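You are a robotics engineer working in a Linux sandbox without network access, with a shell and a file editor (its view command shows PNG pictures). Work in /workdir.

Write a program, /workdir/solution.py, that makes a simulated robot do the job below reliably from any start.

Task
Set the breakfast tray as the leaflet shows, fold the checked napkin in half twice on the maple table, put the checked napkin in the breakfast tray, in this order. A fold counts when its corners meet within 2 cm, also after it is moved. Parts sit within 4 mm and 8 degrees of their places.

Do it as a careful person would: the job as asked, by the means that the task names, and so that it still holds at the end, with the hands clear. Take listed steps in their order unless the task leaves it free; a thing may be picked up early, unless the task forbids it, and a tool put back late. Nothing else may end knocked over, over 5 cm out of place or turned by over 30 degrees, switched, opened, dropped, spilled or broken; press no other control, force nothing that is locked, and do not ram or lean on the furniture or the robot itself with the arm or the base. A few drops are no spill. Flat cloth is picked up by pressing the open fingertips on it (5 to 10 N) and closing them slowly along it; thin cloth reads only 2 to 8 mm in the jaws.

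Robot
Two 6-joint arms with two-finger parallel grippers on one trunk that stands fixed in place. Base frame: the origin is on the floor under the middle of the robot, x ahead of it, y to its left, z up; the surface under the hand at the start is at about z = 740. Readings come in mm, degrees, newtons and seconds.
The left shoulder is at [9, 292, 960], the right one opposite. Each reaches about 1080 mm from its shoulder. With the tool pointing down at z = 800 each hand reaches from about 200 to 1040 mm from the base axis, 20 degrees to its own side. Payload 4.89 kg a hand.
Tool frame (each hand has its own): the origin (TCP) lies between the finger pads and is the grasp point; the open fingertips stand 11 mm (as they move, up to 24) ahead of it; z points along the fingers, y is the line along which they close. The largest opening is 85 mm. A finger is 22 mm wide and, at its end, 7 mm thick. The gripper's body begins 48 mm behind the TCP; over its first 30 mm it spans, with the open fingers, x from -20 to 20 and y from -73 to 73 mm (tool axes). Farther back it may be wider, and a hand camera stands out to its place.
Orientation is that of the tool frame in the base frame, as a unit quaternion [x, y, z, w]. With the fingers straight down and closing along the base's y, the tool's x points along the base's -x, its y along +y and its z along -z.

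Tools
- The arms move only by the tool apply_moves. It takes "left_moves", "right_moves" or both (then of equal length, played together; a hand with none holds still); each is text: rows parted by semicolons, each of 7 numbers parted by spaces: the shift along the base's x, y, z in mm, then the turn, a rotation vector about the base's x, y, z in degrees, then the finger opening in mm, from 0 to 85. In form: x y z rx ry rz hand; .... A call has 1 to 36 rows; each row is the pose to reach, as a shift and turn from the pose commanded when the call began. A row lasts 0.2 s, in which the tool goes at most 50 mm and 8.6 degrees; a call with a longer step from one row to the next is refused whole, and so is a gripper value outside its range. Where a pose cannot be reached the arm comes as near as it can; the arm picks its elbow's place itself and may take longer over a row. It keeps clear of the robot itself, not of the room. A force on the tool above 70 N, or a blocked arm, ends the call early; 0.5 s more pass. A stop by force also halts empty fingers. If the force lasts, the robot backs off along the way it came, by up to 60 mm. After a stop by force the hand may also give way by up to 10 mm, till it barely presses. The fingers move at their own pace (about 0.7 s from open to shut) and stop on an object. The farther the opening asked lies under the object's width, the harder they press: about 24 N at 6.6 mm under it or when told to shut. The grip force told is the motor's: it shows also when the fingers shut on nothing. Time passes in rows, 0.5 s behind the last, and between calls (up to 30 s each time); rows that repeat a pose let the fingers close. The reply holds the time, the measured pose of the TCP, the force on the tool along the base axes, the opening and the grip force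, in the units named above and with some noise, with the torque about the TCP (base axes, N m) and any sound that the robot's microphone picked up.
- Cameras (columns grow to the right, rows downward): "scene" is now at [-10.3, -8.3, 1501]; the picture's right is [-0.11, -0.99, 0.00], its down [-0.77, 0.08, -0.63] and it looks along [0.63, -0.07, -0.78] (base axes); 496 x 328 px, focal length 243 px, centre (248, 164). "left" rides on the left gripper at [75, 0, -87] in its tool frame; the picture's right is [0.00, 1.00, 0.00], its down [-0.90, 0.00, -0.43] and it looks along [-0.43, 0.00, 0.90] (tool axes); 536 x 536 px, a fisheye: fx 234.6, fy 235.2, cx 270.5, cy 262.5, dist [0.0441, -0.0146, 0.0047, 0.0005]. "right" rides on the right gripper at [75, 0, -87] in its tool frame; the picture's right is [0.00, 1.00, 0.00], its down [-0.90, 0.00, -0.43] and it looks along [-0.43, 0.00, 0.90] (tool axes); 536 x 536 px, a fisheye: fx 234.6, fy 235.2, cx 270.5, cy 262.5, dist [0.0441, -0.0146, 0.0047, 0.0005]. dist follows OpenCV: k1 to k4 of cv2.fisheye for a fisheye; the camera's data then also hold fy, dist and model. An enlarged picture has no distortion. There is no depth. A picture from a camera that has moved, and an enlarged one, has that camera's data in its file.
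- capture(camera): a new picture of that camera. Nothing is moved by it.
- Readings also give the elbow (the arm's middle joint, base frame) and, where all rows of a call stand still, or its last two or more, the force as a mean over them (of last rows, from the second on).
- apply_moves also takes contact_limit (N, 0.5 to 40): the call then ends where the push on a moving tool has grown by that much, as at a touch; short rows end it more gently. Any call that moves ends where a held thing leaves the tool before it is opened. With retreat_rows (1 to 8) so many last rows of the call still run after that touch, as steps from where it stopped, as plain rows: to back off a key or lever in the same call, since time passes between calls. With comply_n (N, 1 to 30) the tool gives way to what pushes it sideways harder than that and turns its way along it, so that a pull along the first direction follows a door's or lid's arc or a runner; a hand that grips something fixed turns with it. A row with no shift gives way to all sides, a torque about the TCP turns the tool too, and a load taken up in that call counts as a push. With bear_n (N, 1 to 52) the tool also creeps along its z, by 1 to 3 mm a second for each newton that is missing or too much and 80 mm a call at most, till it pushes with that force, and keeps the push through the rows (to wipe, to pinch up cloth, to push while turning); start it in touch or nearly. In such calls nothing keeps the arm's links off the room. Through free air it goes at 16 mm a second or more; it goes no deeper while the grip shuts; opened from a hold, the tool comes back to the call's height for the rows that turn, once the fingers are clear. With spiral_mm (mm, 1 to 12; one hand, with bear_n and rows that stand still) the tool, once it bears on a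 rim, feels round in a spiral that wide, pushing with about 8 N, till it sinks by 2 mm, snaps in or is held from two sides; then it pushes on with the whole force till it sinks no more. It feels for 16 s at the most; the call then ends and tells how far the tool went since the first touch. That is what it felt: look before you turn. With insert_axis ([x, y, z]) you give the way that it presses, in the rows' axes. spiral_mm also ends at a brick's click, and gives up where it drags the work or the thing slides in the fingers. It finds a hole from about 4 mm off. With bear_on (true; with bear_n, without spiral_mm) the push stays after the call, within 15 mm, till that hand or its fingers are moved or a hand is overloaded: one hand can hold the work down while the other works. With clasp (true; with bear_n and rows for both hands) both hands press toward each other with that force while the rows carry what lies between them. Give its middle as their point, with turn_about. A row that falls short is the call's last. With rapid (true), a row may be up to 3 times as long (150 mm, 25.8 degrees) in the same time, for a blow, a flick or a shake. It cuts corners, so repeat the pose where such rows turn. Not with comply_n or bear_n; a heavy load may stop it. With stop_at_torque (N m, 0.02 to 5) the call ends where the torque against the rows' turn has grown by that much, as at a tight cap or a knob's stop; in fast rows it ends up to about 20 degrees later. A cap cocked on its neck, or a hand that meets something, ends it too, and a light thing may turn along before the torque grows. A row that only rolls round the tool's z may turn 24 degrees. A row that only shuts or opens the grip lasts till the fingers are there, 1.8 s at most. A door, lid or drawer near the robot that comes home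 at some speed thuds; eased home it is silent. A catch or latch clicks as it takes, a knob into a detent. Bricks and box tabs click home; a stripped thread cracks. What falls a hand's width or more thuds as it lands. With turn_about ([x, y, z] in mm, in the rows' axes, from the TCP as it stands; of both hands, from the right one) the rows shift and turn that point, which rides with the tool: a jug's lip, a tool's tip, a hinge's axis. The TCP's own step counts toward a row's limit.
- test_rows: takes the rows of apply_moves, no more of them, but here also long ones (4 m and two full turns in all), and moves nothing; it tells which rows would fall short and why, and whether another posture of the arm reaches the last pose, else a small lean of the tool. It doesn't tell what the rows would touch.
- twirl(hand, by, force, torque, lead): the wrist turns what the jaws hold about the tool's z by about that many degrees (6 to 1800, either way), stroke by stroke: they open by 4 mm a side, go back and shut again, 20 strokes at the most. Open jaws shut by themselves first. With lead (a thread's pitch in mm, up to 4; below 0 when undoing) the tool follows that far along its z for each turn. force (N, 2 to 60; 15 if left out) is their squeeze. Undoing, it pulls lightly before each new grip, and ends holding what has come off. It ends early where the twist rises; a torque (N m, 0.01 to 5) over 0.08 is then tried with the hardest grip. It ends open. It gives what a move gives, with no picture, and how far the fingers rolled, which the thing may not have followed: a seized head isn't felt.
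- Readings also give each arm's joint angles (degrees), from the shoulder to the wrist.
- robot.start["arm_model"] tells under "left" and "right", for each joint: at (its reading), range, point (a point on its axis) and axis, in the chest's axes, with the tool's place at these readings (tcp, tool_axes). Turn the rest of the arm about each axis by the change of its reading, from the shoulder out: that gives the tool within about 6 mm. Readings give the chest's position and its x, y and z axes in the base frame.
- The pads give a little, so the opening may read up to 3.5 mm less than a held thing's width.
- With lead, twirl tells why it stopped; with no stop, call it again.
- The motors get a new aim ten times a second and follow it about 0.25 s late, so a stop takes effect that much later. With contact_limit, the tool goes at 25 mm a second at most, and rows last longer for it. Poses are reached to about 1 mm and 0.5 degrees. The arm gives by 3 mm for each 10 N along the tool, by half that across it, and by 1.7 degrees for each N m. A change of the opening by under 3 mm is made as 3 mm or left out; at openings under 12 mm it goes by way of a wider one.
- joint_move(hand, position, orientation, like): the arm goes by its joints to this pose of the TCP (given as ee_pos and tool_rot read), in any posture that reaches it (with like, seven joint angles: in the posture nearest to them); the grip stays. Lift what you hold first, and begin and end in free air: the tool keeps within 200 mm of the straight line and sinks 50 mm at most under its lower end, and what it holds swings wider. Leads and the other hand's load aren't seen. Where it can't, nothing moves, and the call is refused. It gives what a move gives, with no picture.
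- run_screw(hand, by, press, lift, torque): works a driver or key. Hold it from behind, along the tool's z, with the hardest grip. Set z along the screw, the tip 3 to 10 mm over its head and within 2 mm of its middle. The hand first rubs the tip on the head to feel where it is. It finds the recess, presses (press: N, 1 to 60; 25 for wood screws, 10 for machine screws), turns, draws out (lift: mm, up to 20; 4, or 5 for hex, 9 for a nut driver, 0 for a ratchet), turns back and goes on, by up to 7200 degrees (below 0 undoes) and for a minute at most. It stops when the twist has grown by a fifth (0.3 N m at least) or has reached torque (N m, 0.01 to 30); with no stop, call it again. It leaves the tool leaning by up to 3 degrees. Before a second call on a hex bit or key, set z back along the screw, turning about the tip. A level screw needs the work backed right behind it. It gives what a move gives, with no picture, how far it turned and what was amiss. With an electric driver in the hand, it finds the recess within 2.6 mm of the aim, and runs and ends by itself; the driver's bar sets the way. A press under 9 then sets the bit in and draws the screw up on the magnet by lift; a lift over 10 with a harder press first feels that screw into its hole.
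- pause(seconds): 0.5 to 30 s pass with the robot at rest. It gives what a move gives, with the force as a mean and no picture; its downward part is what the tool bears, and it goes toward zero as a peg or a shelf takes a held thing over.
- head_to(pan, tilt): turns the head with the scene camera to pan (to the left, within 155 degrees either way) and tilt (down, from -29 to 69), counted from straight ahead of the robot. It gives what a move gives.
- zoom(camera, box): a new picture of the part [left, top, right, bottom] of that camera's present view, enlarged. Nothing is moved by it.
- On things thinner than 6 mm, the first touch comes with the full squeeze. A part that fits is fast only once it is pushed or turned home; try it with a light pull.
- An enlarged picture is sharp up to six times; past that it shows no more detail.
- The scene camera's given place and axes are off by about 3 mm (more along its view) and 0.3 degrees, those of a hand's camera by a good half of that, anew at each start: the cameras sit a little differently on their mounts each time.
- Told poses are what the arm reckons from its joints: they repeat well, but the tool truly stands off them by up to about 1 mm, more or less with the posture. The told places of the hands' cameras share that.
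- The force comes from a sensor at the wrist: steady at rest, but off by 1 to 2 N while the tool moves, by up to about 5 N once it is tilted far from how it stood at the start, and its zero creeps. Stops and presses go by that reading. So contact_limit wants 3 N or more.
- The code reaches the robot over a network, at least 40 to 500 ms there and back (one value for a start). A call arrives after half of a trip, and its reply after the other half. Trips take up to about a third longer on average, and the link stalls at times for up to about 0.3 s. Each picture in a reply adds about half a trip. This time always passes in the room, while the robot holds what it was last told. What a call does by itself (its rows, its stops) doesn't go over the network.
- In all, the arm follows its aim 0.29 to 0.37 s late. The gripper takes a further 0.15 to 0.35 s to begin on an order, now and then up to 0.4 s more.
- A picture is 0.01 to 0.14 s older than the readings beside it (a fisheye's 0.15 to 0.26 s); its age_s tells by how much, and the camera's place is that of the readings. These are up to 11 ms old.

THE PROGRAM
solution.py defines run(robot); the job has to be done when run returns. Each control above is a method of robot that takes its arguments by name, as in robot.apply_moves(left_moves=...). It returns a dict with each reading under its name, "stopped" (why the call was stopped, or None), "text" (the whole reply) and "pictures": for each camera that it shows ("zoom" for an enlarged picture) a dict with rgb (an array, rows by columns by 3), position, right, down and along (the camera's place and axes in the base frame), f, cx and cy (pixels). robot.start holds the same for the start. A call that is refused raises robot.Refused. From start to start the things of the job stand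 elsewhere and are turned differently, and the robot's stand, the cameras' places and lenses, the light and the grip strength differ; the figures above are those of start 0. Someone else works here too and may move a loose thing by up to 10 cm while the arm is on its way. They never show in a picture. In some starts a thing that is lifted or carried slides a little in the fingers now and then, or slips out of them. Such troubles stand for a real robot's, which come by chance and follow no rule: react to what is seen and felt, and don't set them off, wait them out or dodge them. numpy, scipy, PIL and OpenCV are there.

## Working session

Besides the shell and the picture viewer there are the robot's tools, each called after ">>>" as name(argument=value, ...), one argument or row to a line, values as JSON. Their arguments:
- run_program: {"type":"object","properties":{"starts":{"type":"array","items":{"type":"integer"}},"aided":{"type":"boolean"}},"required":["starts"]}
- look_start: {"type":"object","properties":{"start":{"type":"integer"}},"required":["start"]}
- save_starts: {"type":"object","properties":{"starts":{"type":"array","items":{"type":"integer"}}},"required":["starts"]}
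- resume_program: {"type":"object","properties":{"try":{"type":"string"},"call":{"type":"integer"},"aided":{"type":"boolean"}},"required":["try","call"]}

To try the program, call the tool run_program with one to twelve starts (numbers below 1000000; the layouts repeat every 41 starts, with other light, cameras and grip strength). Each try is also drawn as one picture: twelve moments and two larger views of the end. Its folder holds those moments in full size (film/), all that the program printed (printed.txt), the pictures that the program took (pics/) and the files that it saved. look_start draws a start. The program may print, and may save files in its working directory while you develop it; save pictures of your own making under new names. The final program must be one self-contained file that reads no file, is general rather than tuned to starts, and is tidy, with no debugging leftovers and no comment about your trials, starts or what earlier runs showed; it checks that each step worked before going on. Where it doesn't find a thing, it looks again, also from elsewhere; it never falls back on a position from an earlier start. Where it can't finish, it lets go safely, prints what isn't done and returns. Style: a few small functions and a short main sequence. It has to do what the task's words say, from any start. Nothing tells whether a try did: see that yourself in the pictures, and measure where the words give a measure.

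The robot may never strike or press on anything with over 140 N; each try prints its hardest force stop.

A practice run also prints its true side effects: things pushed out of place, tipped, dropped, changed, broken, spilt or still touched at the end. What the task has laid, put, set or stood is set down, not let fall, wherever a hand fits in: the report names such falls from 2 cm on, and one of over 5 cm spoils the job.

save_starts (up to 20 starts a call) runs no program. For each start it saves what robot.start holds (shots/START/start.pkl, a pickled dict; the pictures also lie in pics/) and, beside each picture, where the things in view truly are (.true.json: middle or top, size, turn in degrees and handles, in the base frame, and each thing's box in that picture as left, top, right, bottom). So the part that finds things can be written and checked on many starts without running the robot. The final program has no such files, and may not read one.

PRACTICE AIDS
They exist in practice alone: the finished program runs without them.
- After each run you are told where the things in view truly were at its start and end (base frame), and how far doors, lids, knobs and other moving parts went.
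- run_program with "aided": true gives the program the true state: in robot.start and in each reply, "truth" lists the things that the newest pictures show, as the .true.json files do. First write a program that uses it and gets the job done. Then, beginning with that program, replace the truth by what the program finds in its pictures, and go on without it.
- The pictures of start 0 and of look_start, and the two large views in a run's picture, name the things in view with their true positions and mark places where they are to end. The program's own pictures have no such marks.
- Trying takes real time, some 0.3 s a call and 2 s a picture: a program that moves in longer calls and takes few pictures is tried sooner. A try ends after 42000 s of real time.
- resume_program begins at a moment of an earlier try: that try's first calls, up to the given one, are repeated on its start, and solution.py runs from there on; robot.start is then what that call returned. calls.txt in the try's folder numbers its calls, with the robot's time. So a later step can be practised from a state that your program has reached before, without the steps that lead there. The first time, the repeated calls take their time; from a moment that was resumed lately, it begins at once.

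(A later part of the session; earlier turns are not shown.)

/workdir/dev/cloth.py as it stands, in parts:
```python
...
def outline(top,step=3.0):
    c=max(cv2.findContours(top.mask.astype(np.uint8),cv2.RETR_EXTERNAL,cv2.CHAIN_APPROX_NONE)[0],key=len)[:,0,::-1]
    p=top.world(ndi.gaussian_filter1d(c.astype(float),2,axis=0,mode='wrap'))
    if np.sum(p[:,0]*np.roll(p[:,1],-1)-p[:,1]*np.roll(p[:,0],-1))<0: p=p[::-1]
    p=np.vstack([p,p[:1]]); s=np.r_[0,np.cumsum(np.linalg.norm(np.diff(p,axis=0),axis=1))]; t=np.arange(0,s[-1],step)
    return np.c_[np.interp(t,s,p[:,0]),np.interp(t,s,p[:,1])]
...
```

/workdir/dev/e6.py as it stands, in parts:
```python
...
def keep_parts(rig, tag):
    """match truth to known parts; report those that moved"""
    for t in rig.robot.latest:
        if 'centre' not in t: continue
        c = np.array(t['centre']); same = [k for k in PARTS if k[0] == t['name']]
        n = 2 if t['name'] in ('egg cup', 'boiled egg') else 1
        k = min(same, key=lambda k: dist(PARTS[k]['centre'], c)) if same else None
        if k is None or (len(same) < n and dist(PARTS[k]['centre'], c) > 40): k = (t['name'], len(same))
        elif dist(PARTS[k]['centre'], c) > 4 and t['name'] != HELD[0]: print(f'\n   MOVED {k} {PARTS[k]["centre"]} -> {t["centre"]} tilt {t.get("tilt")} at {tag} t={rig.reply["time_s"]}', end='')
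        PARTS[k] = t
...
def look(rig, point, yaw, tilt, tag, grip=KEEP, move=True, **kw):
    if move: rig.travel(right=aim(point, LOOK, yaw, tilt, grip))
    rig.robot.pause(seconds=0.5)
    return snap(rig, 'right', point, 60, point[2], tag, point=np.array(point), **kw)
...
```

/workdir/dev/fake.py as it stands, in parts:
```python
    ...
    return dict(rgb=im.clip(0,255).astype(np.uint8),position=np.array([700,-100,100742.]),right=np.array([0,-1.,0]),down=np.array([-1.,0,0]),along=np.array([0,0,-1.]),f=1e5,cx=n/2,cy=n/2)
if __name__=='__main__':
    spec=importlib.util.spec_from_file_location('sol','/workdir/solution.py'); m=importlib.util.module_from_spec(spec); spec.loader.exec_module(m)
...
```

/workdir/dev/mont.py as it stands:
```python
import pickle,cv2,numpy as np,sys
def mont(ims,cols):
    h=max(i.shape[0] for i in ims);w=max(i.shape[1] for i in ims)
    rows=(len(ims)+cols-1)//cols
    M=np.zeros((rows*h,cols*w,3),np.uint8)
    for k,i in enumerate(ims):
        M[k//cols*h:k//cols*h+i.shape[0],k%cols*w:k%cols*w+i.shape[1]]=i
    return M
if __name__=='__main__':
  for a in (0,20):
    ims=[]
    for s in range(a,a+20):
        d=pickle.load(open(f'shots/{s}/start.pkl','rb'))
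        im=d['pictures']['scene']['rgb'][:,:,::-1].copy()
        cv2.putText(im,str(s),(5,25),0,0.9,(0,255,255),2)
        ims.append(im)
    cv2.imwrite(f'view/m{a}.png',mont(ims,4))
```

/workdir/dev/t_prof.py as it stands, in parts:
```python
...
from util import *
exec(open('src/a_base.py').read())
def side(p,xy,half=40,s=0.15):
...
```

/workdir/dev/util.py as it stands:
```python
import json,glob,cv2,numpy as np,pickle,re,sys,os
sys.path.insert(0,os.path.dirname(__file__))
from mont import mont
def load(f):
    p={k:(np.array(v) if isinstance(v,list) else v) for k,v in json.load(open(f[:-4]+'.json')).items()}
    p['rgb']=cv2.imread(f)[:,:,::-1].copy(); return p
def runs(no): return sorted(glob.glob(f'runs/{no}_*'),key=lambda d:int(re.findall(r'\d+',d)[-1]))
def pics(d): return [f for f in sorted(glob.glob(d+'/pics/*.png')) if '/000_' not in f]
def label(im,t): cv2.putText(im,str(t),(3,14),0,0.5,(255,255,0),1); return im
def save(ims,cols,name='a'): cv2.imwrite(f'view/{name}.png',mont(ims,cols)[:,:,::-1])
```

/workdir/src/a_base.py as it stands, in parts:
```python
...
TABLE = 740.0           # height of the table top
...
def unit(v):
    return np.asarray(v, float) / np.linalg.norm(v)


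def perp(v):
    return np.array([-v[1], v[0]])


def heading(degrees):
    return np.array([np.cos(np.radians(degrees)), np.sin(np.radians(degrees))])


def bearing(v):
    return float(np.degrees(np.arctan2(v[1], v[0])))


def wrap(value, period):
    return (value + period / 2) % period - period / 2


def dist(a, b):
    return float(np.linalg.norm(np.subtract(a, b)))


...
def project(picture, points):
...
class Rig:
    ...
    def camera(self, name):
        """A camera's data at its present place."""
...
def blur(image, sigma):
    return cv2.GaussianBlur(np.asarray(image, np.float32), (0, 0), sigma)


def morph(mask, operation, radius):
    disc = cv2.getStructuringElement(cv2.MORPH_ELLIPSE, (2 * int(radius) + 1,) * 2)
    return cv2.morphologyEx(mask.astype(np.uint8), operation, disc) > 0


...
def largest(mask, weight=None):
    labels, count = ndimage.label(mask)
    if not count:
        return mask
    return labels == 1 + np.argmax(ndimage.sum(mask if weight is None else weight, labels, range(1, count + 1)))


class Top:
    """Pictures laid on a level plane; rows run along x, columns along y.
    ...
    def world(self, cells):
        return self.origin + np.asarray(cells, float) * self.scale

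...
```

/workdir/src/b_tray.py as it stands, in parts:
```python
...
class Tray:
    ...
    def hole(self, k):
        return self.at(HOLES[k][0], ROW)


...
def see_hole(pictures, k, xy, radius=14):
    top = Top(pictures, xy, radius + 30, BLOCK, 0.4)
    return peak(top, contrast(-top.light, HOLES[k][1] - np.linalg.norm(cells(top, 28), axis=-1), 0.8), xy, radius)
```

```bash
cd /workdir; cat >> dev/util.py <<'E'
def logged(d):
    """log entries of a run with the picture that was taken last before each"""
    LL=pickle.load(open(d+'/log.pkl','rb')); P=pics(d); shift=len(P)-max(x['npics'] for x in LL)
    for l in LL: l['file']=P[l['npics']+shift-1] if l['npics'] else None; l['start']=int(d.split('start')[1])
    return LL
def calibrated(l):
    from scipy.spatial.transform import Rotation
    p=load(l['file'])
    if p['position'][2]<1400 and 'offset' in l:
        q=l['pose']['right']; p['position']=p['position']+Rotation.from_euler('ZXY',[q[3],q[5],180-q[4]],degrees=True).apply(l['offset'])
    return p
E
python - <<'E'
import sys; sys.path.insert(0,'dev')
from util import *
ims=[]
for s in (1,6,28):
    L=[l for l in logged(f'runs/009_start{s}') if l.get('kind')=='egg' and l['tag'] in ('part','gripped','held','seated','result')][-5:]
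    for l in L:
        im=load(l['file'])['rgb']; im=(255*(im/255)**.75).astype(np.uint8); ims.append(label(cv2.resize(im,(380,380),interpolation=cv2.INTER_AREA),f"{s} {l['tag']}"))
save(ims,5)
E
```

```text
(no output)
```

View /workdir/view/a.png

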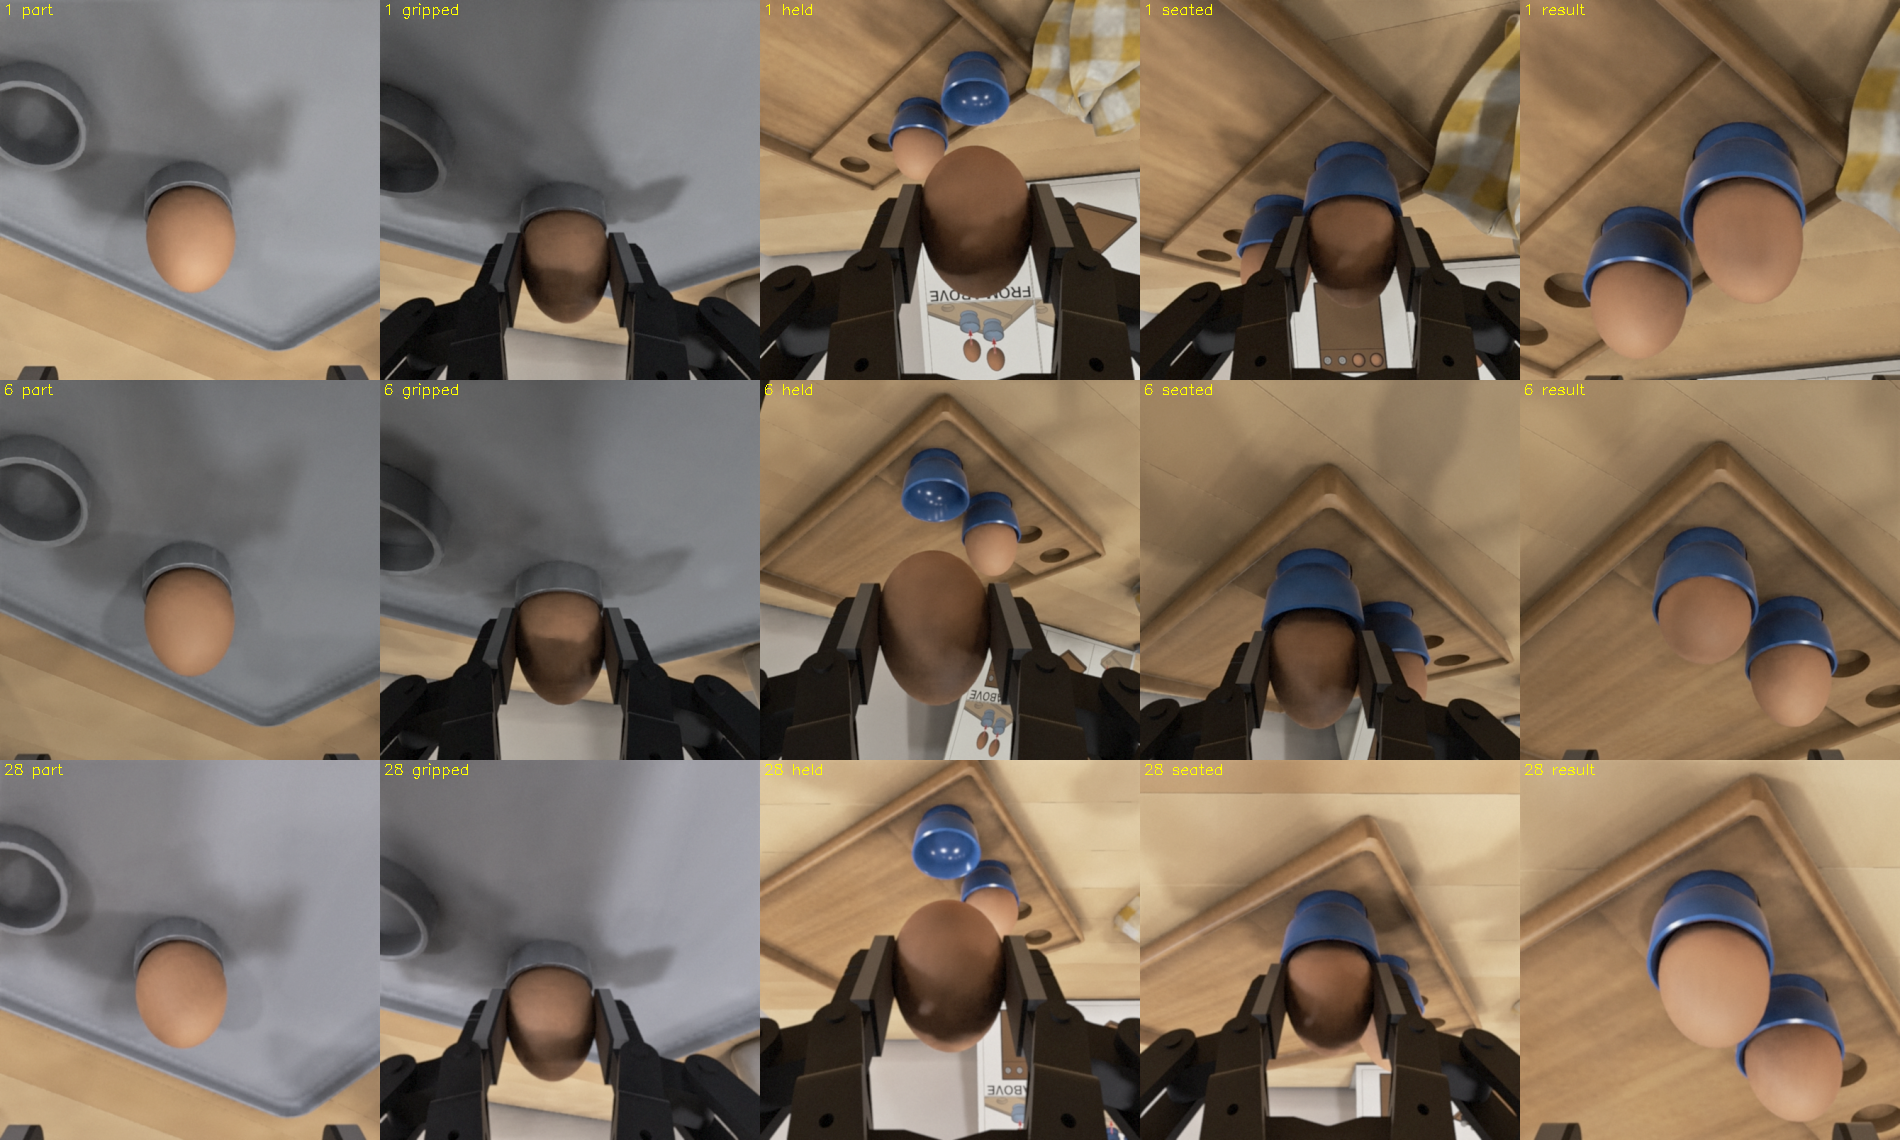

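```bash
cd /workdir; cat > dev/t_egg.py <<'E'
import sys; sys.path.insert(0,'dev')
from util import *
from scipy.optimize import least_squares
exec(open('src/a_base.py').read()); exec(open('src/b_tray.py').read())
SH=np.array([20.5,25,31.])
def egg_outline(eye, centre, axis, sh=None):
    a,c0,c1=SH if sh is None else sh
    view = unit(centre - eye); side = unit(np.cross(view, (0, 0, 1))); turn = np.linspace(0, 2 * np.pi, 72, endpoint=False)[:, None]
    normal = np.cos(turn) * side + np.sin(turn) * np.cross(side, view) - view * 23 / dist(centre, eye)
    rise = normal @ axis; length = np.where(rise > 0, c1, c0)
    point = a ** 2 * normal + ((length ** 2 - a ** 2) * rise)[:, None] * axis
    return centre + point / np.sqrt((point * normal).sum(1))[:, None], normal
def edges(p):
    level = np.log(blur(p['rgb'], 1.0) + 8); grey = level.mean(2, keepdims=True)
    return 0.35 * grey + 2 * (level - grey)
def fit(pictures, centre, rim, verbose=False):
    F=[edges(p) for p in pictures]; q=np.r_[centre,0,0.]
    axis=lambda q: unit([*np.tan(np.radians(q[3:5])),1])
    for reach in (7,5,3,2):
        steps=np.arange(-reach-.5,reach+.6,0.25); found=[]
        for p,f in zip(pictures,F):
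            pts,n=egg_outline(p['position'],q[:3],axis(q)); uv=project(p,pts[:,None]+steps[:,None]*n[:,None])-.5
            prof=cv2.remap(f,*np.moveaxis(uv,-1,0).astype(np.float32),cv2.INTER_LINEAR)
            g=np.linalg.norm(prof[:,4:]-prof[:,:-4],axis=2); k=g.argmax(1); ok=(pts[:,2]>rim+2)&(g.max(1)>0.05)
            found.append((ok,(pts+steps[k+2][:,None]*n),n))
        def res(q):
            r=[((egg_outline(p['position'],q[:3],axis(q))[0]-e)*n).sum(1)[ok] for p,(ok,e,n) in zip(pictures,found)]
            return np.r_[np.concatenate(r),(q[:3]-centre)*[.05,.05,.1],q[3:]*.01]
        s=least_squares(res,q,loss='cauchy',f_scale=0.5); q=s.x
    return q,s.fun[:-5],found
if __name__=='__main__':
  ims=[]; R=[]
  for d in runs('009'):
    L=logged(d)
    for i,l in enumerate(L):
        if l['tag']=='part' and l['kind']=='egg':
            t=min([t for t in l['truth'] if t['name']=='boiled egg'],key=lambda t:dist(t['centre'][:2],l['point'][:2]))
            P=[calibrated(l),calibrated(L[i-1])]; q,r,fd=fit(P[:1],np.array(t['centre'])-[0,0,3],762); q2,r2,_=fit(P[1:],np.array(t['centre'])-[0,0,3],762)
            print(l['start'],'ring',round(l['pose']['right'][4]),q[3:].round(1),np.median(abs(r)).round(2),'scene',q2[3:].round(1),np.median(abs(r2)).round(2),end=' | ')
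            ok,e,n=fd[0]; rr=np.full(72,np.nan); rr[ok]=r; R.append(rr)
        if l['tag']=='result' and l['kind']=='egg':
            t=min([t for t in l['truth'] if t['name']=='boiled egg'],key=lambda t:dist(t['centre'][:2],l['point'][:2]))
            P=[calibrated(l)]; q,r,fd=fit(P,np.r_[l['point'][:2],794],789)
            print('cup',(q[:3]-t['centre']).round(1),q[3:].round(1),np.hypot(*q[3:]).round(1),'true',t['tilt'],np.median(abs(r)).round(2))
            if len(ims)<12:
                im=P[0]['rgb'].copy(); pts,n=egg_outline(P[0]['position'],q[:3],unit([*np.tan(np.radians(q[3:5])),1]))
                for u in project(P[0],fd[0][1][fd[0][0]]): cv2.circle(im,tuple(int(v) for v in u),2,(0,255,0),-1)
                for u in project(P[0],pts): cv2.circle(im,tuple(int(v) for v in u),1,(255,0,0),-1)
                ims.append(label(im[130:450,110:430].copy(),f"{l['start']} {t['tilt']}"))
  print(np.nanmedian(R,0)[::2].round(1)); save(ims,6)
E
python dev/t_egg.py 2>&1 | grep -v Warn
```

```text
1 ring 19 [-0.9  4.8] 0.01 scene [2.  3.4] 0.13 | cup [-4.8  0.5  3.8] [-12.8   8.6] 15.4 true 11 0.12
1 ring 29 [-1.4  2.8] 0.02 scene [1.8 4.5] 0.13 | cup [-4.9 -0.2  0.7] [6.8 7.4] 10.0 true 11 0.02
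3 ring 15 [-3.3  3.2] 0.03 scene [38.  6.] 0.92 | cup [-3.3 -3.3  6.7] [-20.8  -8.4] 22.4 true 11 0.26
3 ring 25 [-0.8  4.1] 0.02 scene [ 51.9 -60.6] 0.39 | cup [-3.4 -3.4  2.5] [-12.8   5. ] 13.8 true 9 0.15
6 ring 21 [-1.   4.6] 0.02 scene [-0.6  3.6] 0.13 | cup [-5.2 -2.1  4.2] [-7.6 -7.1] 10.4 true 7 0.09
6 ring 32 [-3.4  0.6] 0.02 scene [-2.7  2.5] 0.12 | cup [-5.9 -3.4  5.3] [-40.4 -23.4] 46.7 true 36 0.25
7 ring 9 [-1.3  5.2] 0.02 scene [0.1 3. ] 0.14 | cup [-2.4  1.   2.7] [-2.2 15.1] 15.2 true 13 0.1
7 ring 16 [-3.   2.5] 0.02 scene [-0.2  3.1] 0.13 | cup [-2.3  0.5  3.6] [-24.6  26.9] 36.5 true 28 0.22
12 ring 0 [1.1 7.5] 0.04 scene [5.1 2.7] 0.07 | cup [-4.6 -2.5  5.2] [28.7 36.7] 46.6 true 7 0.38
12 ring 9 [-1.2  3.2] 0.01 scene [4.  4.1] 0.1 | cup [-3.7  0.4  4.5] [-2.3  3.2] 3.9 true 4 0.02
17 ring 9 [-2.2  4.9] 0.02 scene [39.9  2.5] 1.02 | cup [-2.  -1.3  1.5] [-3.   7.2] 7.8 true 7 0.05
17 ring 18 [-2.   2.9] 0.02 scene [-5.7  1.6] 0.22 | cup [-5.2 -1.6  2.2] [24.3 22.8] 33.4 true 31 0.09
19 ring 10 [-1.7  6.4] 0.08 scene [-8.4  2.4] 0.26 | cup [-4.2 -0.6  5.3] [-8.6  7.9] 11.7 true 8 0.08
19 ring 17 [-2.4  3.4] 0.05 scene [-4.5  2.4] 0.1 | cup [-4.8 -0.5  5.1] [-19.2  14.3] 24.0 true 13 0.32
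23 ring 11 [-0.7  4.7] 0.11 scene [ 37.5 -57.5] 0.43 | cup [-4.3  4.1  6.3] [1.6 7.1] 7.3 true 7 0.11
23 ring 18 [-2.4  1.4] 0.01 scene [1.5 3.1] 0.05 | cup [-17.1  14.9  18.4] [24.6  0.2] 24.6 true 36 0.47
25 ring 2 [1.3 7.1] 0.13 scene [0.1 2.7] 0.15 | cup [-3.2 -1.2  7.9] [-1.3  2.1] 2.5 true 7 0.08
25 ring 11 [-1.3  3.7] 0.03 scene [-4.7  2.4] 0.14 | cup [-16.3 -35.9   8.1] [47.2 23.1] 52.5 true 85 0.47
28 ring 16 [-3.3  3.2] 0.23 scene [0.2 2.4] 0.05 | cup [-5.1 -1.9  6.9] [-20.5   7.9] 22.0 true 10 0.3
28 ring 25 [-1.   4.2] 0.01 scene [1.5 3. ] 0.1 | cup [-8.3 -1.4  4.9] [-1.8  6.8] 7.0 true 5 0.08
30 ring 21 [-1.7  3.6] 0.02 scene [5.6 3.4] 0.12 | cup [-3.2  0.8  1.4] [-7.   8.6] 11.1 true 10 0.03
30 ring 29 [-1.9  2.3] 0.01 scene [2.5 3.5] 0.2 | cup [-29.5   5.   15.4] [47.8 -3.1] 47.9 true 8 0.22
38 ring 12 [-3.2  4.7] 0.2 scene [-5.5  1.3] 0.3 | cup [-2.6  0.7  3.5] [-6.3  9.8] 11.6 true 7 0.19
38 ring 23 [-0.   4.6] 0.04 scene [-5.9  2.2] 0.14 | cup [-4.9  2.2  0.9] [17.3 -7.9] 19.0 true 16 0.1
[ 0.2  0.  -0.  -0.  -0.  -0.  -0.  -0.  -0.   0.   0.   0.   0.   0.
 -0.  -0.  -0.  -0.  -0.2 -0.   0.   0.   0.2  0.   0.1 -0.1 -0.  -0.2
 -0.2 -0.2 -0.2  0.2 -0.1 -0.5 -0.   0.2]
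```

View /workdir/view/a.png

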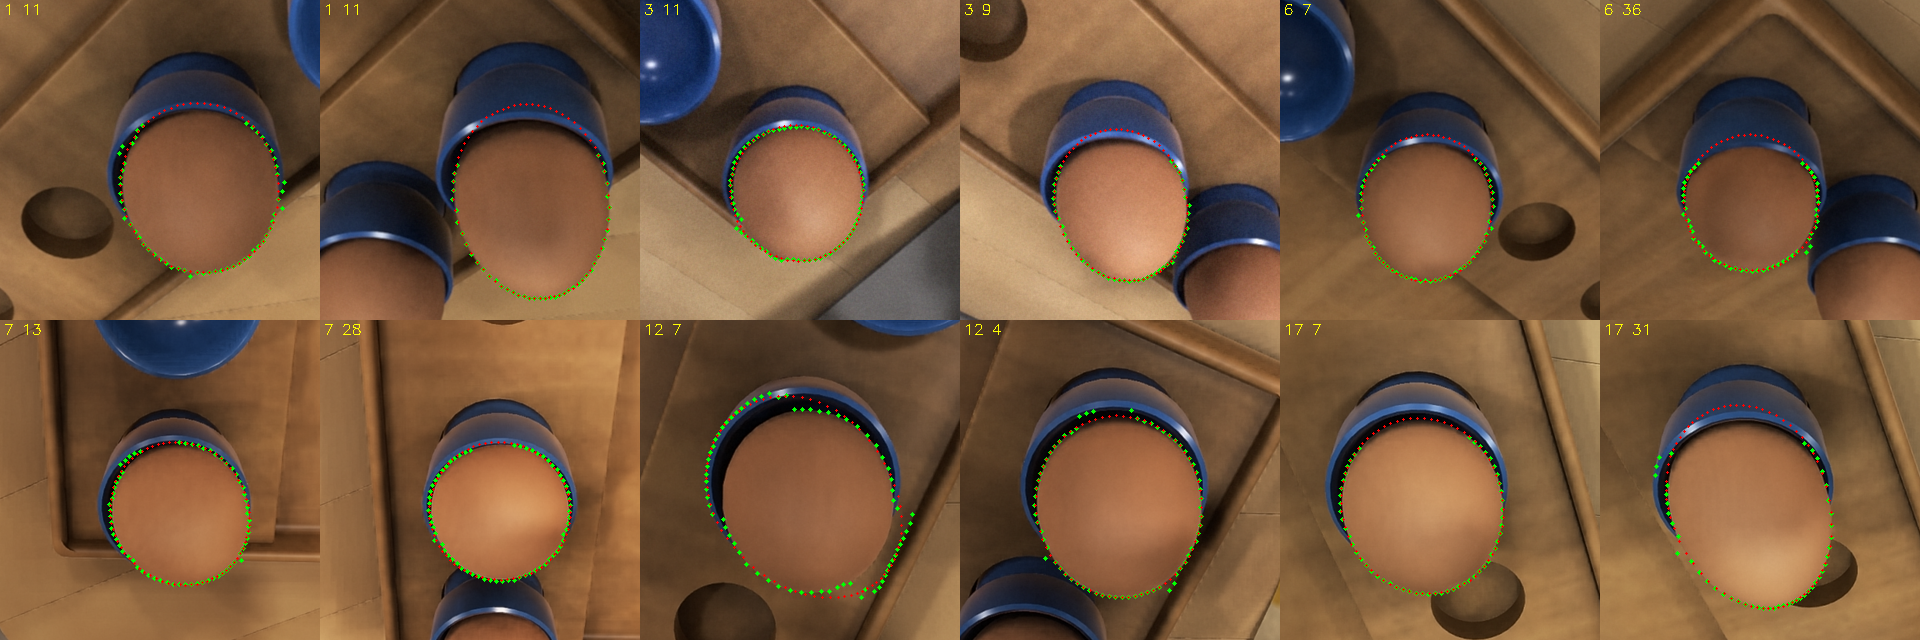

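```bash
cd /workdir; cat > dev/t_egg2.py <<'E'
import sys; sys.path.insert(0,'dev')
from t_egg import *
D=[]; H=[]
for d in runs('009'):
    L=logged(d); tray=[t for t in L[0]['truth'] if t['name']=='breakfast tray' and 'centre' in t][0]
    for i,l in enumerate(L):
        if l['tag']=='part' and l['kind']=='egg':
            t=min([t for t in l['truth'] if t['name']=='boiled egg'],key=lambda t:dist(t['centre'][:2],l['point'][:2]))
            p=calibrated(l); q,r,fd=fit([p],np.array(t['centre'])-[0,0,3],762); D.append((p,t,fd[0]))
        if l['tag']=='row':
            p=calibrated(l); T=Tray(np.array(tray['centre'][:2]),tray['yaw']); P=[see_hole([p],k,T.hole(k)) for k in range(4)]
            if min(s for _,s in P)>0.25:
                P=np.array([x for x,_ in P]); u=unit(P[3]-P[0]); H.append(np.r_[(P-T.centre)@u,(P-T.centre)@perp(u),wrap(bearing(u)-T.yaw,360)])
print('holes',np.median(H,0).round(2),np.std(H,0).round(2),len(H)); print(np.median(np.diff(np.array(H)[:,:4]),0))
def res(x):
    out=[]
    for k,(p,t,(ok,e,n)) in enumerate(D):
        d=heading(t['yaw']+x[3]); ax=unit([*(np.tan(np.radians(3.3))*d),1]); c=np.r_[t['centre'][:2],772.]-ax*x[2]+np.r_[x[4+2*k:6+2*k],0]
        out.append(((egg_outline(p['position'],c,ax,(x[0],56-x[1],x[1]))[0]-e)*n).sum(1)[ok])
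    return np.r_[np.concatenate(out),x[4:]*0.6]
s=least_squares(res,np.r_[20.5,31,3,180,np.zeros(2*len(D))],loss='cauchy',f_scale=0.4); print(s.x[:4].round(2),np.median(abs(s.fun)),s.x[4:].reshape(-1,2).mean(0))
import t_egg; t_egg.SH=np.array([s.x[0],56-s.x[1],s.x[1]])
for p,t,_ in D:
    q,r,_=fit([p],np.array(t['centre'])-[0,0,3],762); print(q[3:].round(1),(q[:3]-t['centre']).round(1),end=' ')
E
python dev/t_egg2.py; python - <<'E'
import re
for s in (1,3,6,30,25,7,17,28,38,12,19,23):
    t=open(f'/workdir/runs/009_start{s}/printed.txt').read(); t=re.sub(r'\n   MOVED .*? t=\d+\.\d','',t)
    print(s,re.findall(r'(?:APPROACH|DOWN|CARRY) .{60}|LOST|SPIRAL|ERROR',t),re.findall(r'held (\[.*?\])',t) if s in (6,30,12,19) else '')
E
grep -n -i "force" runs/009_start7/calls.txt runs/009_start12/calls.txt runs/009_start19/calls.txt | cut -c1-250; tail -3 runs/009_start19/calls.txt | cut -c1-200
```

```text
holes [-8.8330e+01 -2.2490e+01  3.7910e+01  9.3430e+01  1.2083e+02  1.2096e+02
  1.2085e+02  1.2083e+02  2.0000e-02] [0.74 0.65 0.7  0.84 0.75 0.79 0.84 0.75 0.23] 12
[65.7666552  60.46509278 55.69773808]
[ 21.15  31.33   3.79 192.61] 0.11465001979623546 [-0.01052039  0.0585894 ]
[-2.1  3. ] [ 1.   0.4 -5.1] [-0.   3.2] [ 2.7  1.7 -6. ] [-5.   0.3] [-0.3 -0.2 -2.7] [-1.2  3.8] [ 1.8  1.  -5.4] [-2.7  2.7] [-0.5  0.5 -4.1] [-1.3  1.7] [ 0.7  1.7 -5.2] [-4.   3.5] [ 1.   1.  -4.9] [-3.   1.9] [ 0.1  0.9 -4.6] [-0.9  4.9] [ 0.4 -0.  -4.6] [-2.8  2.4] [ 1.1  0.4 -4.9] [-3.4  3.1] [ 1.5  0.7 -5.9] [-2.1  1.2] [ 1.3  1.  -5.9] [-3.2  4.2] [ 0.2 -0.5 -3.3] [-2.   2.3] [ 0.3 -0.3 -3.7] [-1.9  4.7] [ 0.5  0.3 -2.8] [-1.9  2.5] [ 0.4  0.5 -3. ] [-0.2  4.9] [-0.4  0.8 -4.1] [-2.9  2.3] [ 0.7  0.7 -4.1] [-4.   1.5] [-0.9 -1.6 -2.1] [-3.   2.9] [ 1.1 -0.8 -4.1] [-2.4  1.9] [ 0.5  1.3 -3.8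] [-1.9  2.3] [ 2.1  1.7 -5.2] [-5.3  2.5] [ 2.3 -0.4 -4.7] [-1.5  3.5] [ 4.   0.8 -6.5] 1 [] 
3 ['SPIRAL'] 
6 [] ['[ 1. -0. -0.]', '[ 1.  0. -1.]', '[ 2.  0. -0.]', '[ 2.  1. -0.]', '[ 0. -1. -1.]', '[ 1. -0. -0.]']
30 [] ['[-0.  0. -1.]', '[-1. -0. -0.]', '[-0. -0. -0.]', '[-1. -0. -1.]', '[ 1. -1. -0.]', '[ 1. -0. -1.]']
25 ['LOST'] 
7 [] 
17 ['CARRY stopped in row 7 (right hand): the held thing left the tool;', 'LOST', 'CARRY stopped in row 5 (right hand): the held thing left the tool;', 'LOST'] 
28 ['SPIRAL'] 
38 ['LOST'] 
12 [] ['[-0.  0. -1.]', '[ 1. -0.  4.]', '[-1.  0. -1.]', '[ 0.  1. -1.]', '[0. 1. 1.]', '[ 0. -0. -0.]']
19 [] ['[-0.  0. -0.]', '[ 0. -0.  1.]', '[ 1. -1. -0.]', '[ 2. -0. -1.]', '[-0. -0. -4.]', '[-0.  0. -1.]']
23 ['LOST'] 
175 221.6 s apply_moves
176 222.6 s apply_moves
177 223.9 s apply_moves
```

```bash
cd /workdir
python - <<'E'
import sys; sys.path.insert(0,'dev')
from util import *
exec(open('src/a_base.py').read())
ims=[]
for s in (1,3,25,28):
    L=logged(f'runs/009_start{s}'); P=[load(l['file']) for l in L if l['tag']=='survey']
    t=Top(P,(740,-150),700,750,2.0); im=t.rgb.astype(np.uint8)[110:600][::-1,::-1]
    f=np.dstack([128+t.light*100,128+t.red*300,128+t.yellow*200]).clip(0,255).astype(np.uint8)[110:600][::-1,::-1]
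    ims+=[label(im.copy(),s)]+([f.copy()] if s in (1,3) else [])
save(ims,3)
E
```

```text
(no output)
```

View /workdir/view/a.png

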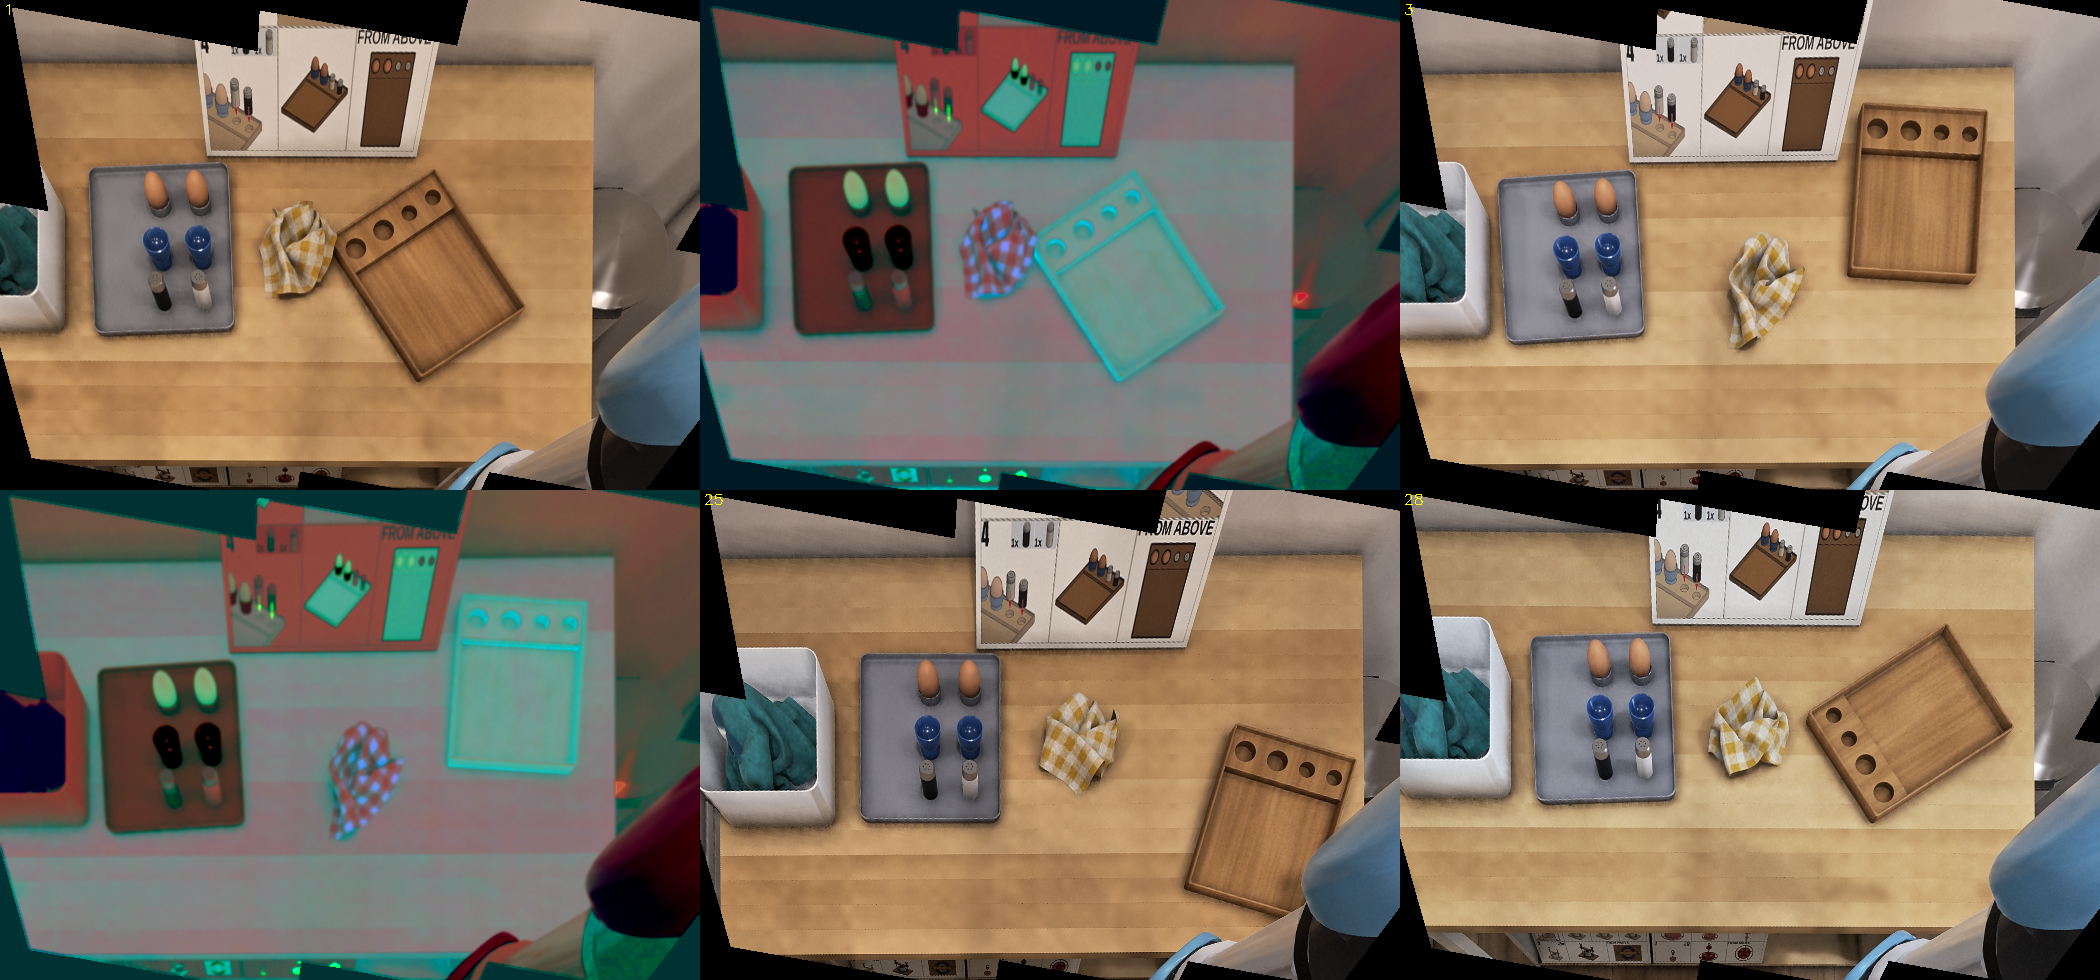

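```bash
cd /workdir; cat > src/b_tray.py <<'E'


# ---------------------------------------------------------------- seeing the table, the trays and the parts

FLOOR = TABLE + 4.5     # floor of either tray
BLOCK = TABLE + 17      # top of the block with the holes
HOLES = ((-88.3, 21), (-22.5, 21), (37.9, 16), (93.4, 16))    # place along the row, radius
ROW = 120.9             # distance of the row from the tray's middle
EGG_RADII = (21.1, 24.7, 31.3)      # across, to the blunt end, to the point
EGG_SEAT = 25.0         # height of an egg's foot above that of its cup


@dataclass
class Tray:
    centre: np.ndarray
    yaw: float

    def at(self, along, across):
        return self.centre + along * heading(self.yaw) + across * heading(self.yaw + 90)

    def hole(self, k):
        return self.at(HOLES[k][0], ROW)


@dataclass
class Kind:
    """A round part. It is gripped `waist` above its foot, `ahead` in front of the TCP."""
    name: str
    profile: tuple      # heights and radii of what shows
    width: float
    waist: float
    ahead: float
    clear: float        # least score of a sighting

    @property
    def height(self):
        return self.profile[-1][0]


CUP = Kind('egg cup', ((0, 19.5), (21, 19.5), (22, 22), (43.5, 24.5)), 49, 43, 0, 0.4)
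EGG = Kind('egg', ((18, 20), (24, 21), (34, 20), (42, 17.3), (49, 12.8), (54, 6.3), (55.5, 1)), 41, 24.2, 15, 0.14)
SALT = Kind('salt shaker', ((0, 14.5), (56.5, 14.5)), 30, 44, 0, 0.06)
PEPPER = Kind('pepper shaker', SALT.profile, 30, 44, 0, 0.06)


def cells(top, radius):
    steps = np.arange(-int(radius / top.scale), int(radius / top.scale) + 1) * top.scale
    return np.dstack(np.meshgrid(steps, steps, indexing='ij'))


def contrast(image, depth, band):
    """How much higher an image is just inside a shape than just outside; `depth` is 0 on its outline."""
    weight = depth * np.exp(-(depth / band) ** 2 / 2)
    weight /= np.where(weight > 0, weight[weight > 0].sum(), -weight[weight < 0].sum())
    return cv2.filter2D(np.asarray(image, np.float32), -1, weight.astype(np.float32))


def peaks(top, score, centre, radius, least):
    """The places near a centre where a score has a high point above `least`, the highest first."""
    high = np.argwhere((score == ndimage.maximum_filter(score, int(25 / top.scale))) & (score > least) & top.seen)
    found = []
    for cell in sorted(high, key=lambda cell: -score[tuple(cell)]):
        if dist(top.world(cell), centre[:2]) < radius:
            patch = cv2.getRectSubPix(np.asarray(score, np.float32), (5, 5), tuple(map(float, cell[::-1])))
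            patch = cv2.resize(patch, (25, 25), interpolation=cv2.INTER_CUBIC)
            found.append(top.world(cell + (np.array(np.unravel_index(patch.argmax(), patch.shape)) - 12) / 5))
    return found


def see_rectangle(top, image, size, least):
    grid = cells(top, np.hypot(*size) / 2 + 30)

    def fit(yaw):
        depth = np.minimum(size[0] / 2 - np.abs(grid @ heading(yaw)), size[1] / 2 - np.abs(grid @ heading(yaw + 90)))
        score = contrast(image * top.seen, depth, 9)
        return score.max(), yaw, np.unravel_index(score.argmax(), score.shape)

    rough = max(map(fit, range(0, 180, 4)))[1]
    score, yaw, cell = max(map(fit, np.arange(rough - 3, rough + 3.1, 0.5)))
    return Tray(top.world(cell), yaw) if score > least else None


def hole_score(top, k, band):
    return contrast(-top.light, HOLES[k][1] - np.linalg.norm(cells(top, 35), axis=-1), band)


def see_tray(top, known=None):
    """The breakfast tray: darker and redder than the table, with the holes at one end."""
    tray = see_rectangle(top, np.clip((top.red - 0.2 * top.light) * 6, 0, 1) * (top.yellow > -0.15), (250, 330), 0.25)
    if tray is None:
        return None
    ways = tray, Tray(tray.centre, tray.yaw - 180)
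    if known:
        return min(ways, key=lambda way: abs(wrap(way.yaw - known.yaw, 360)))
    return max(ways, key=lambda way: sum(top.at(hole_score(top, k, 5), way.hole(k)) for k in range(4)))


def see_side_tray(top):
    grey = (top.yellow < -0.25) & (np.abs(top.red + 0.25) < 0.15) & (top.light < -0.2)
    return see_rectangle(top, grey, (280, 330), 0.35)


def see_front(top):
    """The middle of the table's front edge."""
    wood = (top.seen & (np.abs(top.red) < 0.2) & (np.abs(top.yellow) < 0.2) & (top.light > -0.8))
    wood = largest(morph(wood, cv2.MORPH_OPEN, 15 / top.scale))
    columns = wood.sum(0) * top.scale > 150
    front = np.median(wood.argmax(0)[columns])
    rows = wood[int(front + 200 / top.scale):int(front + 750 / top.scale)]
    return top.world((front - 0.5, np.median(rows.argmax(1)))) + (0, 640)


def silhouette(top, profile, foot):
    heights = np.linspace(profile[0][0], profile[-1][0], 20)
    sizes = (top.eye[2] - top.z) / (top.eye[2] - foot[2] - heights)
    grid = cells(top, 75)
    return np.max([radius * size - np.linalg.norm(grid - (foot[:2] - top.eye[:2]) * (size - 1), axis=-1)
                   for radius, size in zip(np.interp(heights, *np.transpose(profile)), sizes)], 0)


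def dot_rings(top):
    """Responds to the six holes in a shaker's cap."""
    level = np.log(blur(top.rgb[..., 1], 0.4 / top.scale) + 8)
    disc = cv2.getStructuringElement(cv2.MORPH_ELLIPSE, (2 * int(2.5 / top.scale) + 1,) * 2)
    dots = blur(cv2.morphologyEx(level, cv2.MORPH_BLACKHAT, disc), 0.5 / top.scale)

    def ring(first):
        shifts = (5.5 / top.scale * heading(a) for a in range(first, first + 360, 60))
        return [cv2.warpAffine(dots, np.array([[1, 0, b], [0, 1, a]]), dots.shape[::-1]) for a, b in shifts]

    return np.max([np.min(ring(a), 0) - np.mean(ring(a + 30), 0) for a in range(0, 60, 10)], 0)


def is_white(picture, xy, foot):
    """Tells the salt from the pepper by the side that faces the camera."""
    facing = bearing(picture['position'][:2] - xy)
    side = [(*(xy + 15 * heading(facing + a)), foot + z) for a in (-25, 0, 25) for z in (18, 25, 32)]
    cap = [(*(xy + 10 * heading(a)), foot + SALT.height) for a in range(0, 360, 45)]
    levels = [ndimage.map_coordinates(picture['rgb'][..., 2], project(picture, p).T[::-1], order=0) for p in (side, cap)]
    return np.median(levels[0]) > 0.7 * np.median(levels[1])


def see_parts(picture, kind, foot, radius, scale=0.5):
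    """The feet of the upright parts of a kind within `radius` of `foot`."""
    shaker = kind in (SALT, PEPPER)
    top = Top([picture], foot, radius + 55, foot[2] + (kind.height if shaker else kind.waist), scale)
    if shaker:
        score = dot_rings(top)
    else:
        tint = -top.red - top.yellow if kind is CUP else top.red
        score = contrast(tint, silhouette(top, kind.profile, foot), 3 * scale)
    score = np.where(morph(top.seen, cv2.MORPH_ERODE, 30 / scale), score, 0)
    return [np.array([*xy, foot[2]]) for xy in peaks(top, score, foot, radius, kind.clear)
            if not shaker or is_white(picture, xy, foot[2]) == (kind is SALT)]


def see_hole(picture, k, xy):
    top = Top([picture], xy, 45, BLOCK, 0.4)
    return next(iter(peaks(top, hole_score(top, k, 0.8), xy, 14, 0.25)), None)


def egg_outline(eye, centre, axis):
    """Points of an egg's outline as a camera sees it, and the outward directions there."""
    view = unit(centre - eye)
    side, turn = unit(np.cross(view, (0, 0, 1))), np.linspace(0, 2 * np.pi, 72, endpoint=False)[:, None]
    normal = np.cos(turn) * side + np.sin(turn) * np.cross(side, view) - view * 23 / dist(centre, eye)
    across, rise = EGG_RADII[0], normal @ axis
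    length = np.where(rise > 0, EGG_RADII[2], EGG_RADII[1])
    point = across ** 2 * normal + ((length ** 2 - across ** 2) * rise)[:, None] * axis
    return centre + point / np.sqrt((point * normal).sum(1))[:, None], normal
E
cat > dev/t_scene.py <<'E'
import sys,time; sys.path.insert(0,'dev')
from util import *
exec(open('src/a_base.py').read()); exec(open('src/b_tray.py').read())
_peaks=peaks; S=[]
def peaks(top,score,centre,radius,least):
    f=_peaks(top,score,centre,radius,least*0.3); S[:]=[(x,float(top.at(score,x))) for x in f]; return [x for x,s in S if s>least]
NAME={'egg cup':CUP,'boiled egg':EGG,'small salt shaker':SALT,'small pepper shaker':PEPPER}
for d in runs('009'):
    L=logged(d); P=[load(l['file']) for l in L if l['tag']=='survey']; T=L[0]['truth']; get=lambda n,key='centre':[t for t in T if t['name']==n and key in t]
    t0=time.process_time(); top=Top(P,(740,-150),700,755,3.0); tr=see_tray(top); sd=see_side_tray(top); fr=see_front(Top(P,(740,-150),700,740,3.0)); b=get('breakfast tray')[0]; g=get('grey side tray')
    print(L[0]['start'],'tray',tr and (tr.centre-b['centre'][:2],float(wrap(tr.yaw-b['yaw'],360))),'side',sd and g and sd.centre-g[0]['centre'][:2],'front',fr-get('maple table','top')[0]['top'][:2]+(390,0),round(time.process_time()-t0,1),end=' ')
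    l=[l for l in L if l['tag']=='stock'][0]; p=load(l['file']); c=np.r_[np.mean([t['centre'][:2] for t in get('egg cup')],0),FLOOR]
    for n,k in NAME.items():
        f=see_parts(p,k,c,200,1.0 if k in (CUP,EGG) else 0.7); same=[t['centre'][:2] for t in (get(n) if k in (CUP,EGG) else get('small salt shaker')+get('small pepper shaker'))]
        good=[s for x,s in S if min(dist(x,q) for q in same)<10]; bad=[s for x,s in S if min(dist(x,q) for q in same)>=10]
        print(f'|{n[6:10]} {len(f)} e{max([min(dist(x[:2],t["centre"][:2]) for t in get(n)) for x in f]+[0]):.0f} {min(good+[9]):.2f}/{max(bad+[0]):.2f}',end='')
    print()
E
python dev/t_scene.py 2>&1 | sed 's/array//g'
```

```text
1 tray (([-2., -2.]), -1.0) side [] front [-17.5 -16. ] 2.4 |p 2 e5 0.82/0.32| egg 4 e120 0.30/0.21|salt 1 e3 0.41/0.00|pepp 1 e3 0.41/0.00
3 tray (([ 1., -1.]), 0.0) side [] front [-20.5  -8. ] 2.5 |p 2 e9 0.80/0.38| egg 3 e133 9.00/0.31|salt 1 e8 0.44/0.00|pepp 1 e8 0.44/0.00
6 tray (([3., 0.]), -1.0) side [] front [-20.5 -10. ] 1.8 |p 2 e6 0.84/0.35| egg 3 e128 0.30/0.22|salt 1 e5 0.52/0.02|pepp 1 e5 0.52/0.02
7 tray (([-15.,  -4.]), 179.5) side [] front [-22.5 -20. ] 1.8 |p 2 e10 0.79/0.35| egg 3 e117 0.28/0.22|salt 1 e9 0.61/0.02|pepp 1 e8 0.61/0.02
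12 tray (([-18.,   8.]), 0.5) side [] front [-20.5  -4. ] 1.7 |p 2 e4 0.84/0.39| egg 3 e126 0.30/0.23|salt 1 e3 0.48/0.00|pepp 1 e3 0.48/0.00
17 tray (([-11.,   6.]), 179.5) side [] front [-17.5 -15. ] 1.9 |p 2 e5 0.86/0.38| egg 3 e118 0.29/0.24|salt 1 e4 0.43/0.04|pepp 1 e5 0.43/0.04
19 tray (([-6., 12.]), -179.5) side [] front [-14.5 -12. ] 1.9 |p 2 e8 0.87/0.40| egg 3 e116 9.00/0.30|salt 1 e7 0.58/0.02|pepp 1 e7 0.58/0.02
23 tray (([-16.,  12.]), 0.0) side [] front [-28.5   2. ] 1.5 |p 2 e8 0.75/0.38| egg 3 e130 0.32/0.22|salt 1 e7 0.48/0.00|pepp 1 e6 0.48/0.00
25 tray (([8., 6.]), -2.0) side [] front [-23.5  -7. ] 1.5 |p 3 e122 0.85/0.41| egg 3 e126 0.31/0.23|salt 1 e5 0.71/0.02|pepp 1 e6 0.71/0.02
28 tray (([-13.,  18.]), -180.0) side [] front [-22.5   3. ] 1.5 |p 2 e5 0.80/0.38| egg 3 e124 0.29/0.24|salt 1 e4 0.60/0.02|pepp 1 e4 0.60/0.02
30 tray (([-15.,   6.]), 0.5) side [] front [-22.5  -3. ] 1.5 |p 2 e3 0.78/0.37| egg 3 e126 0.28/0.23|salt 1 e2 0.43/0.00|pepp 1 e2 0.43/0.00
38 tray (([ 24., -14.]), 0.0) side [] front [ -8.5 -20. ] 1.5 |p 2 e11 9.00/0.87| egg 4 e111 9.00/0.30|salt 1 e10 9.00/0.50|pepp 1 e10 9.00/0.50
```

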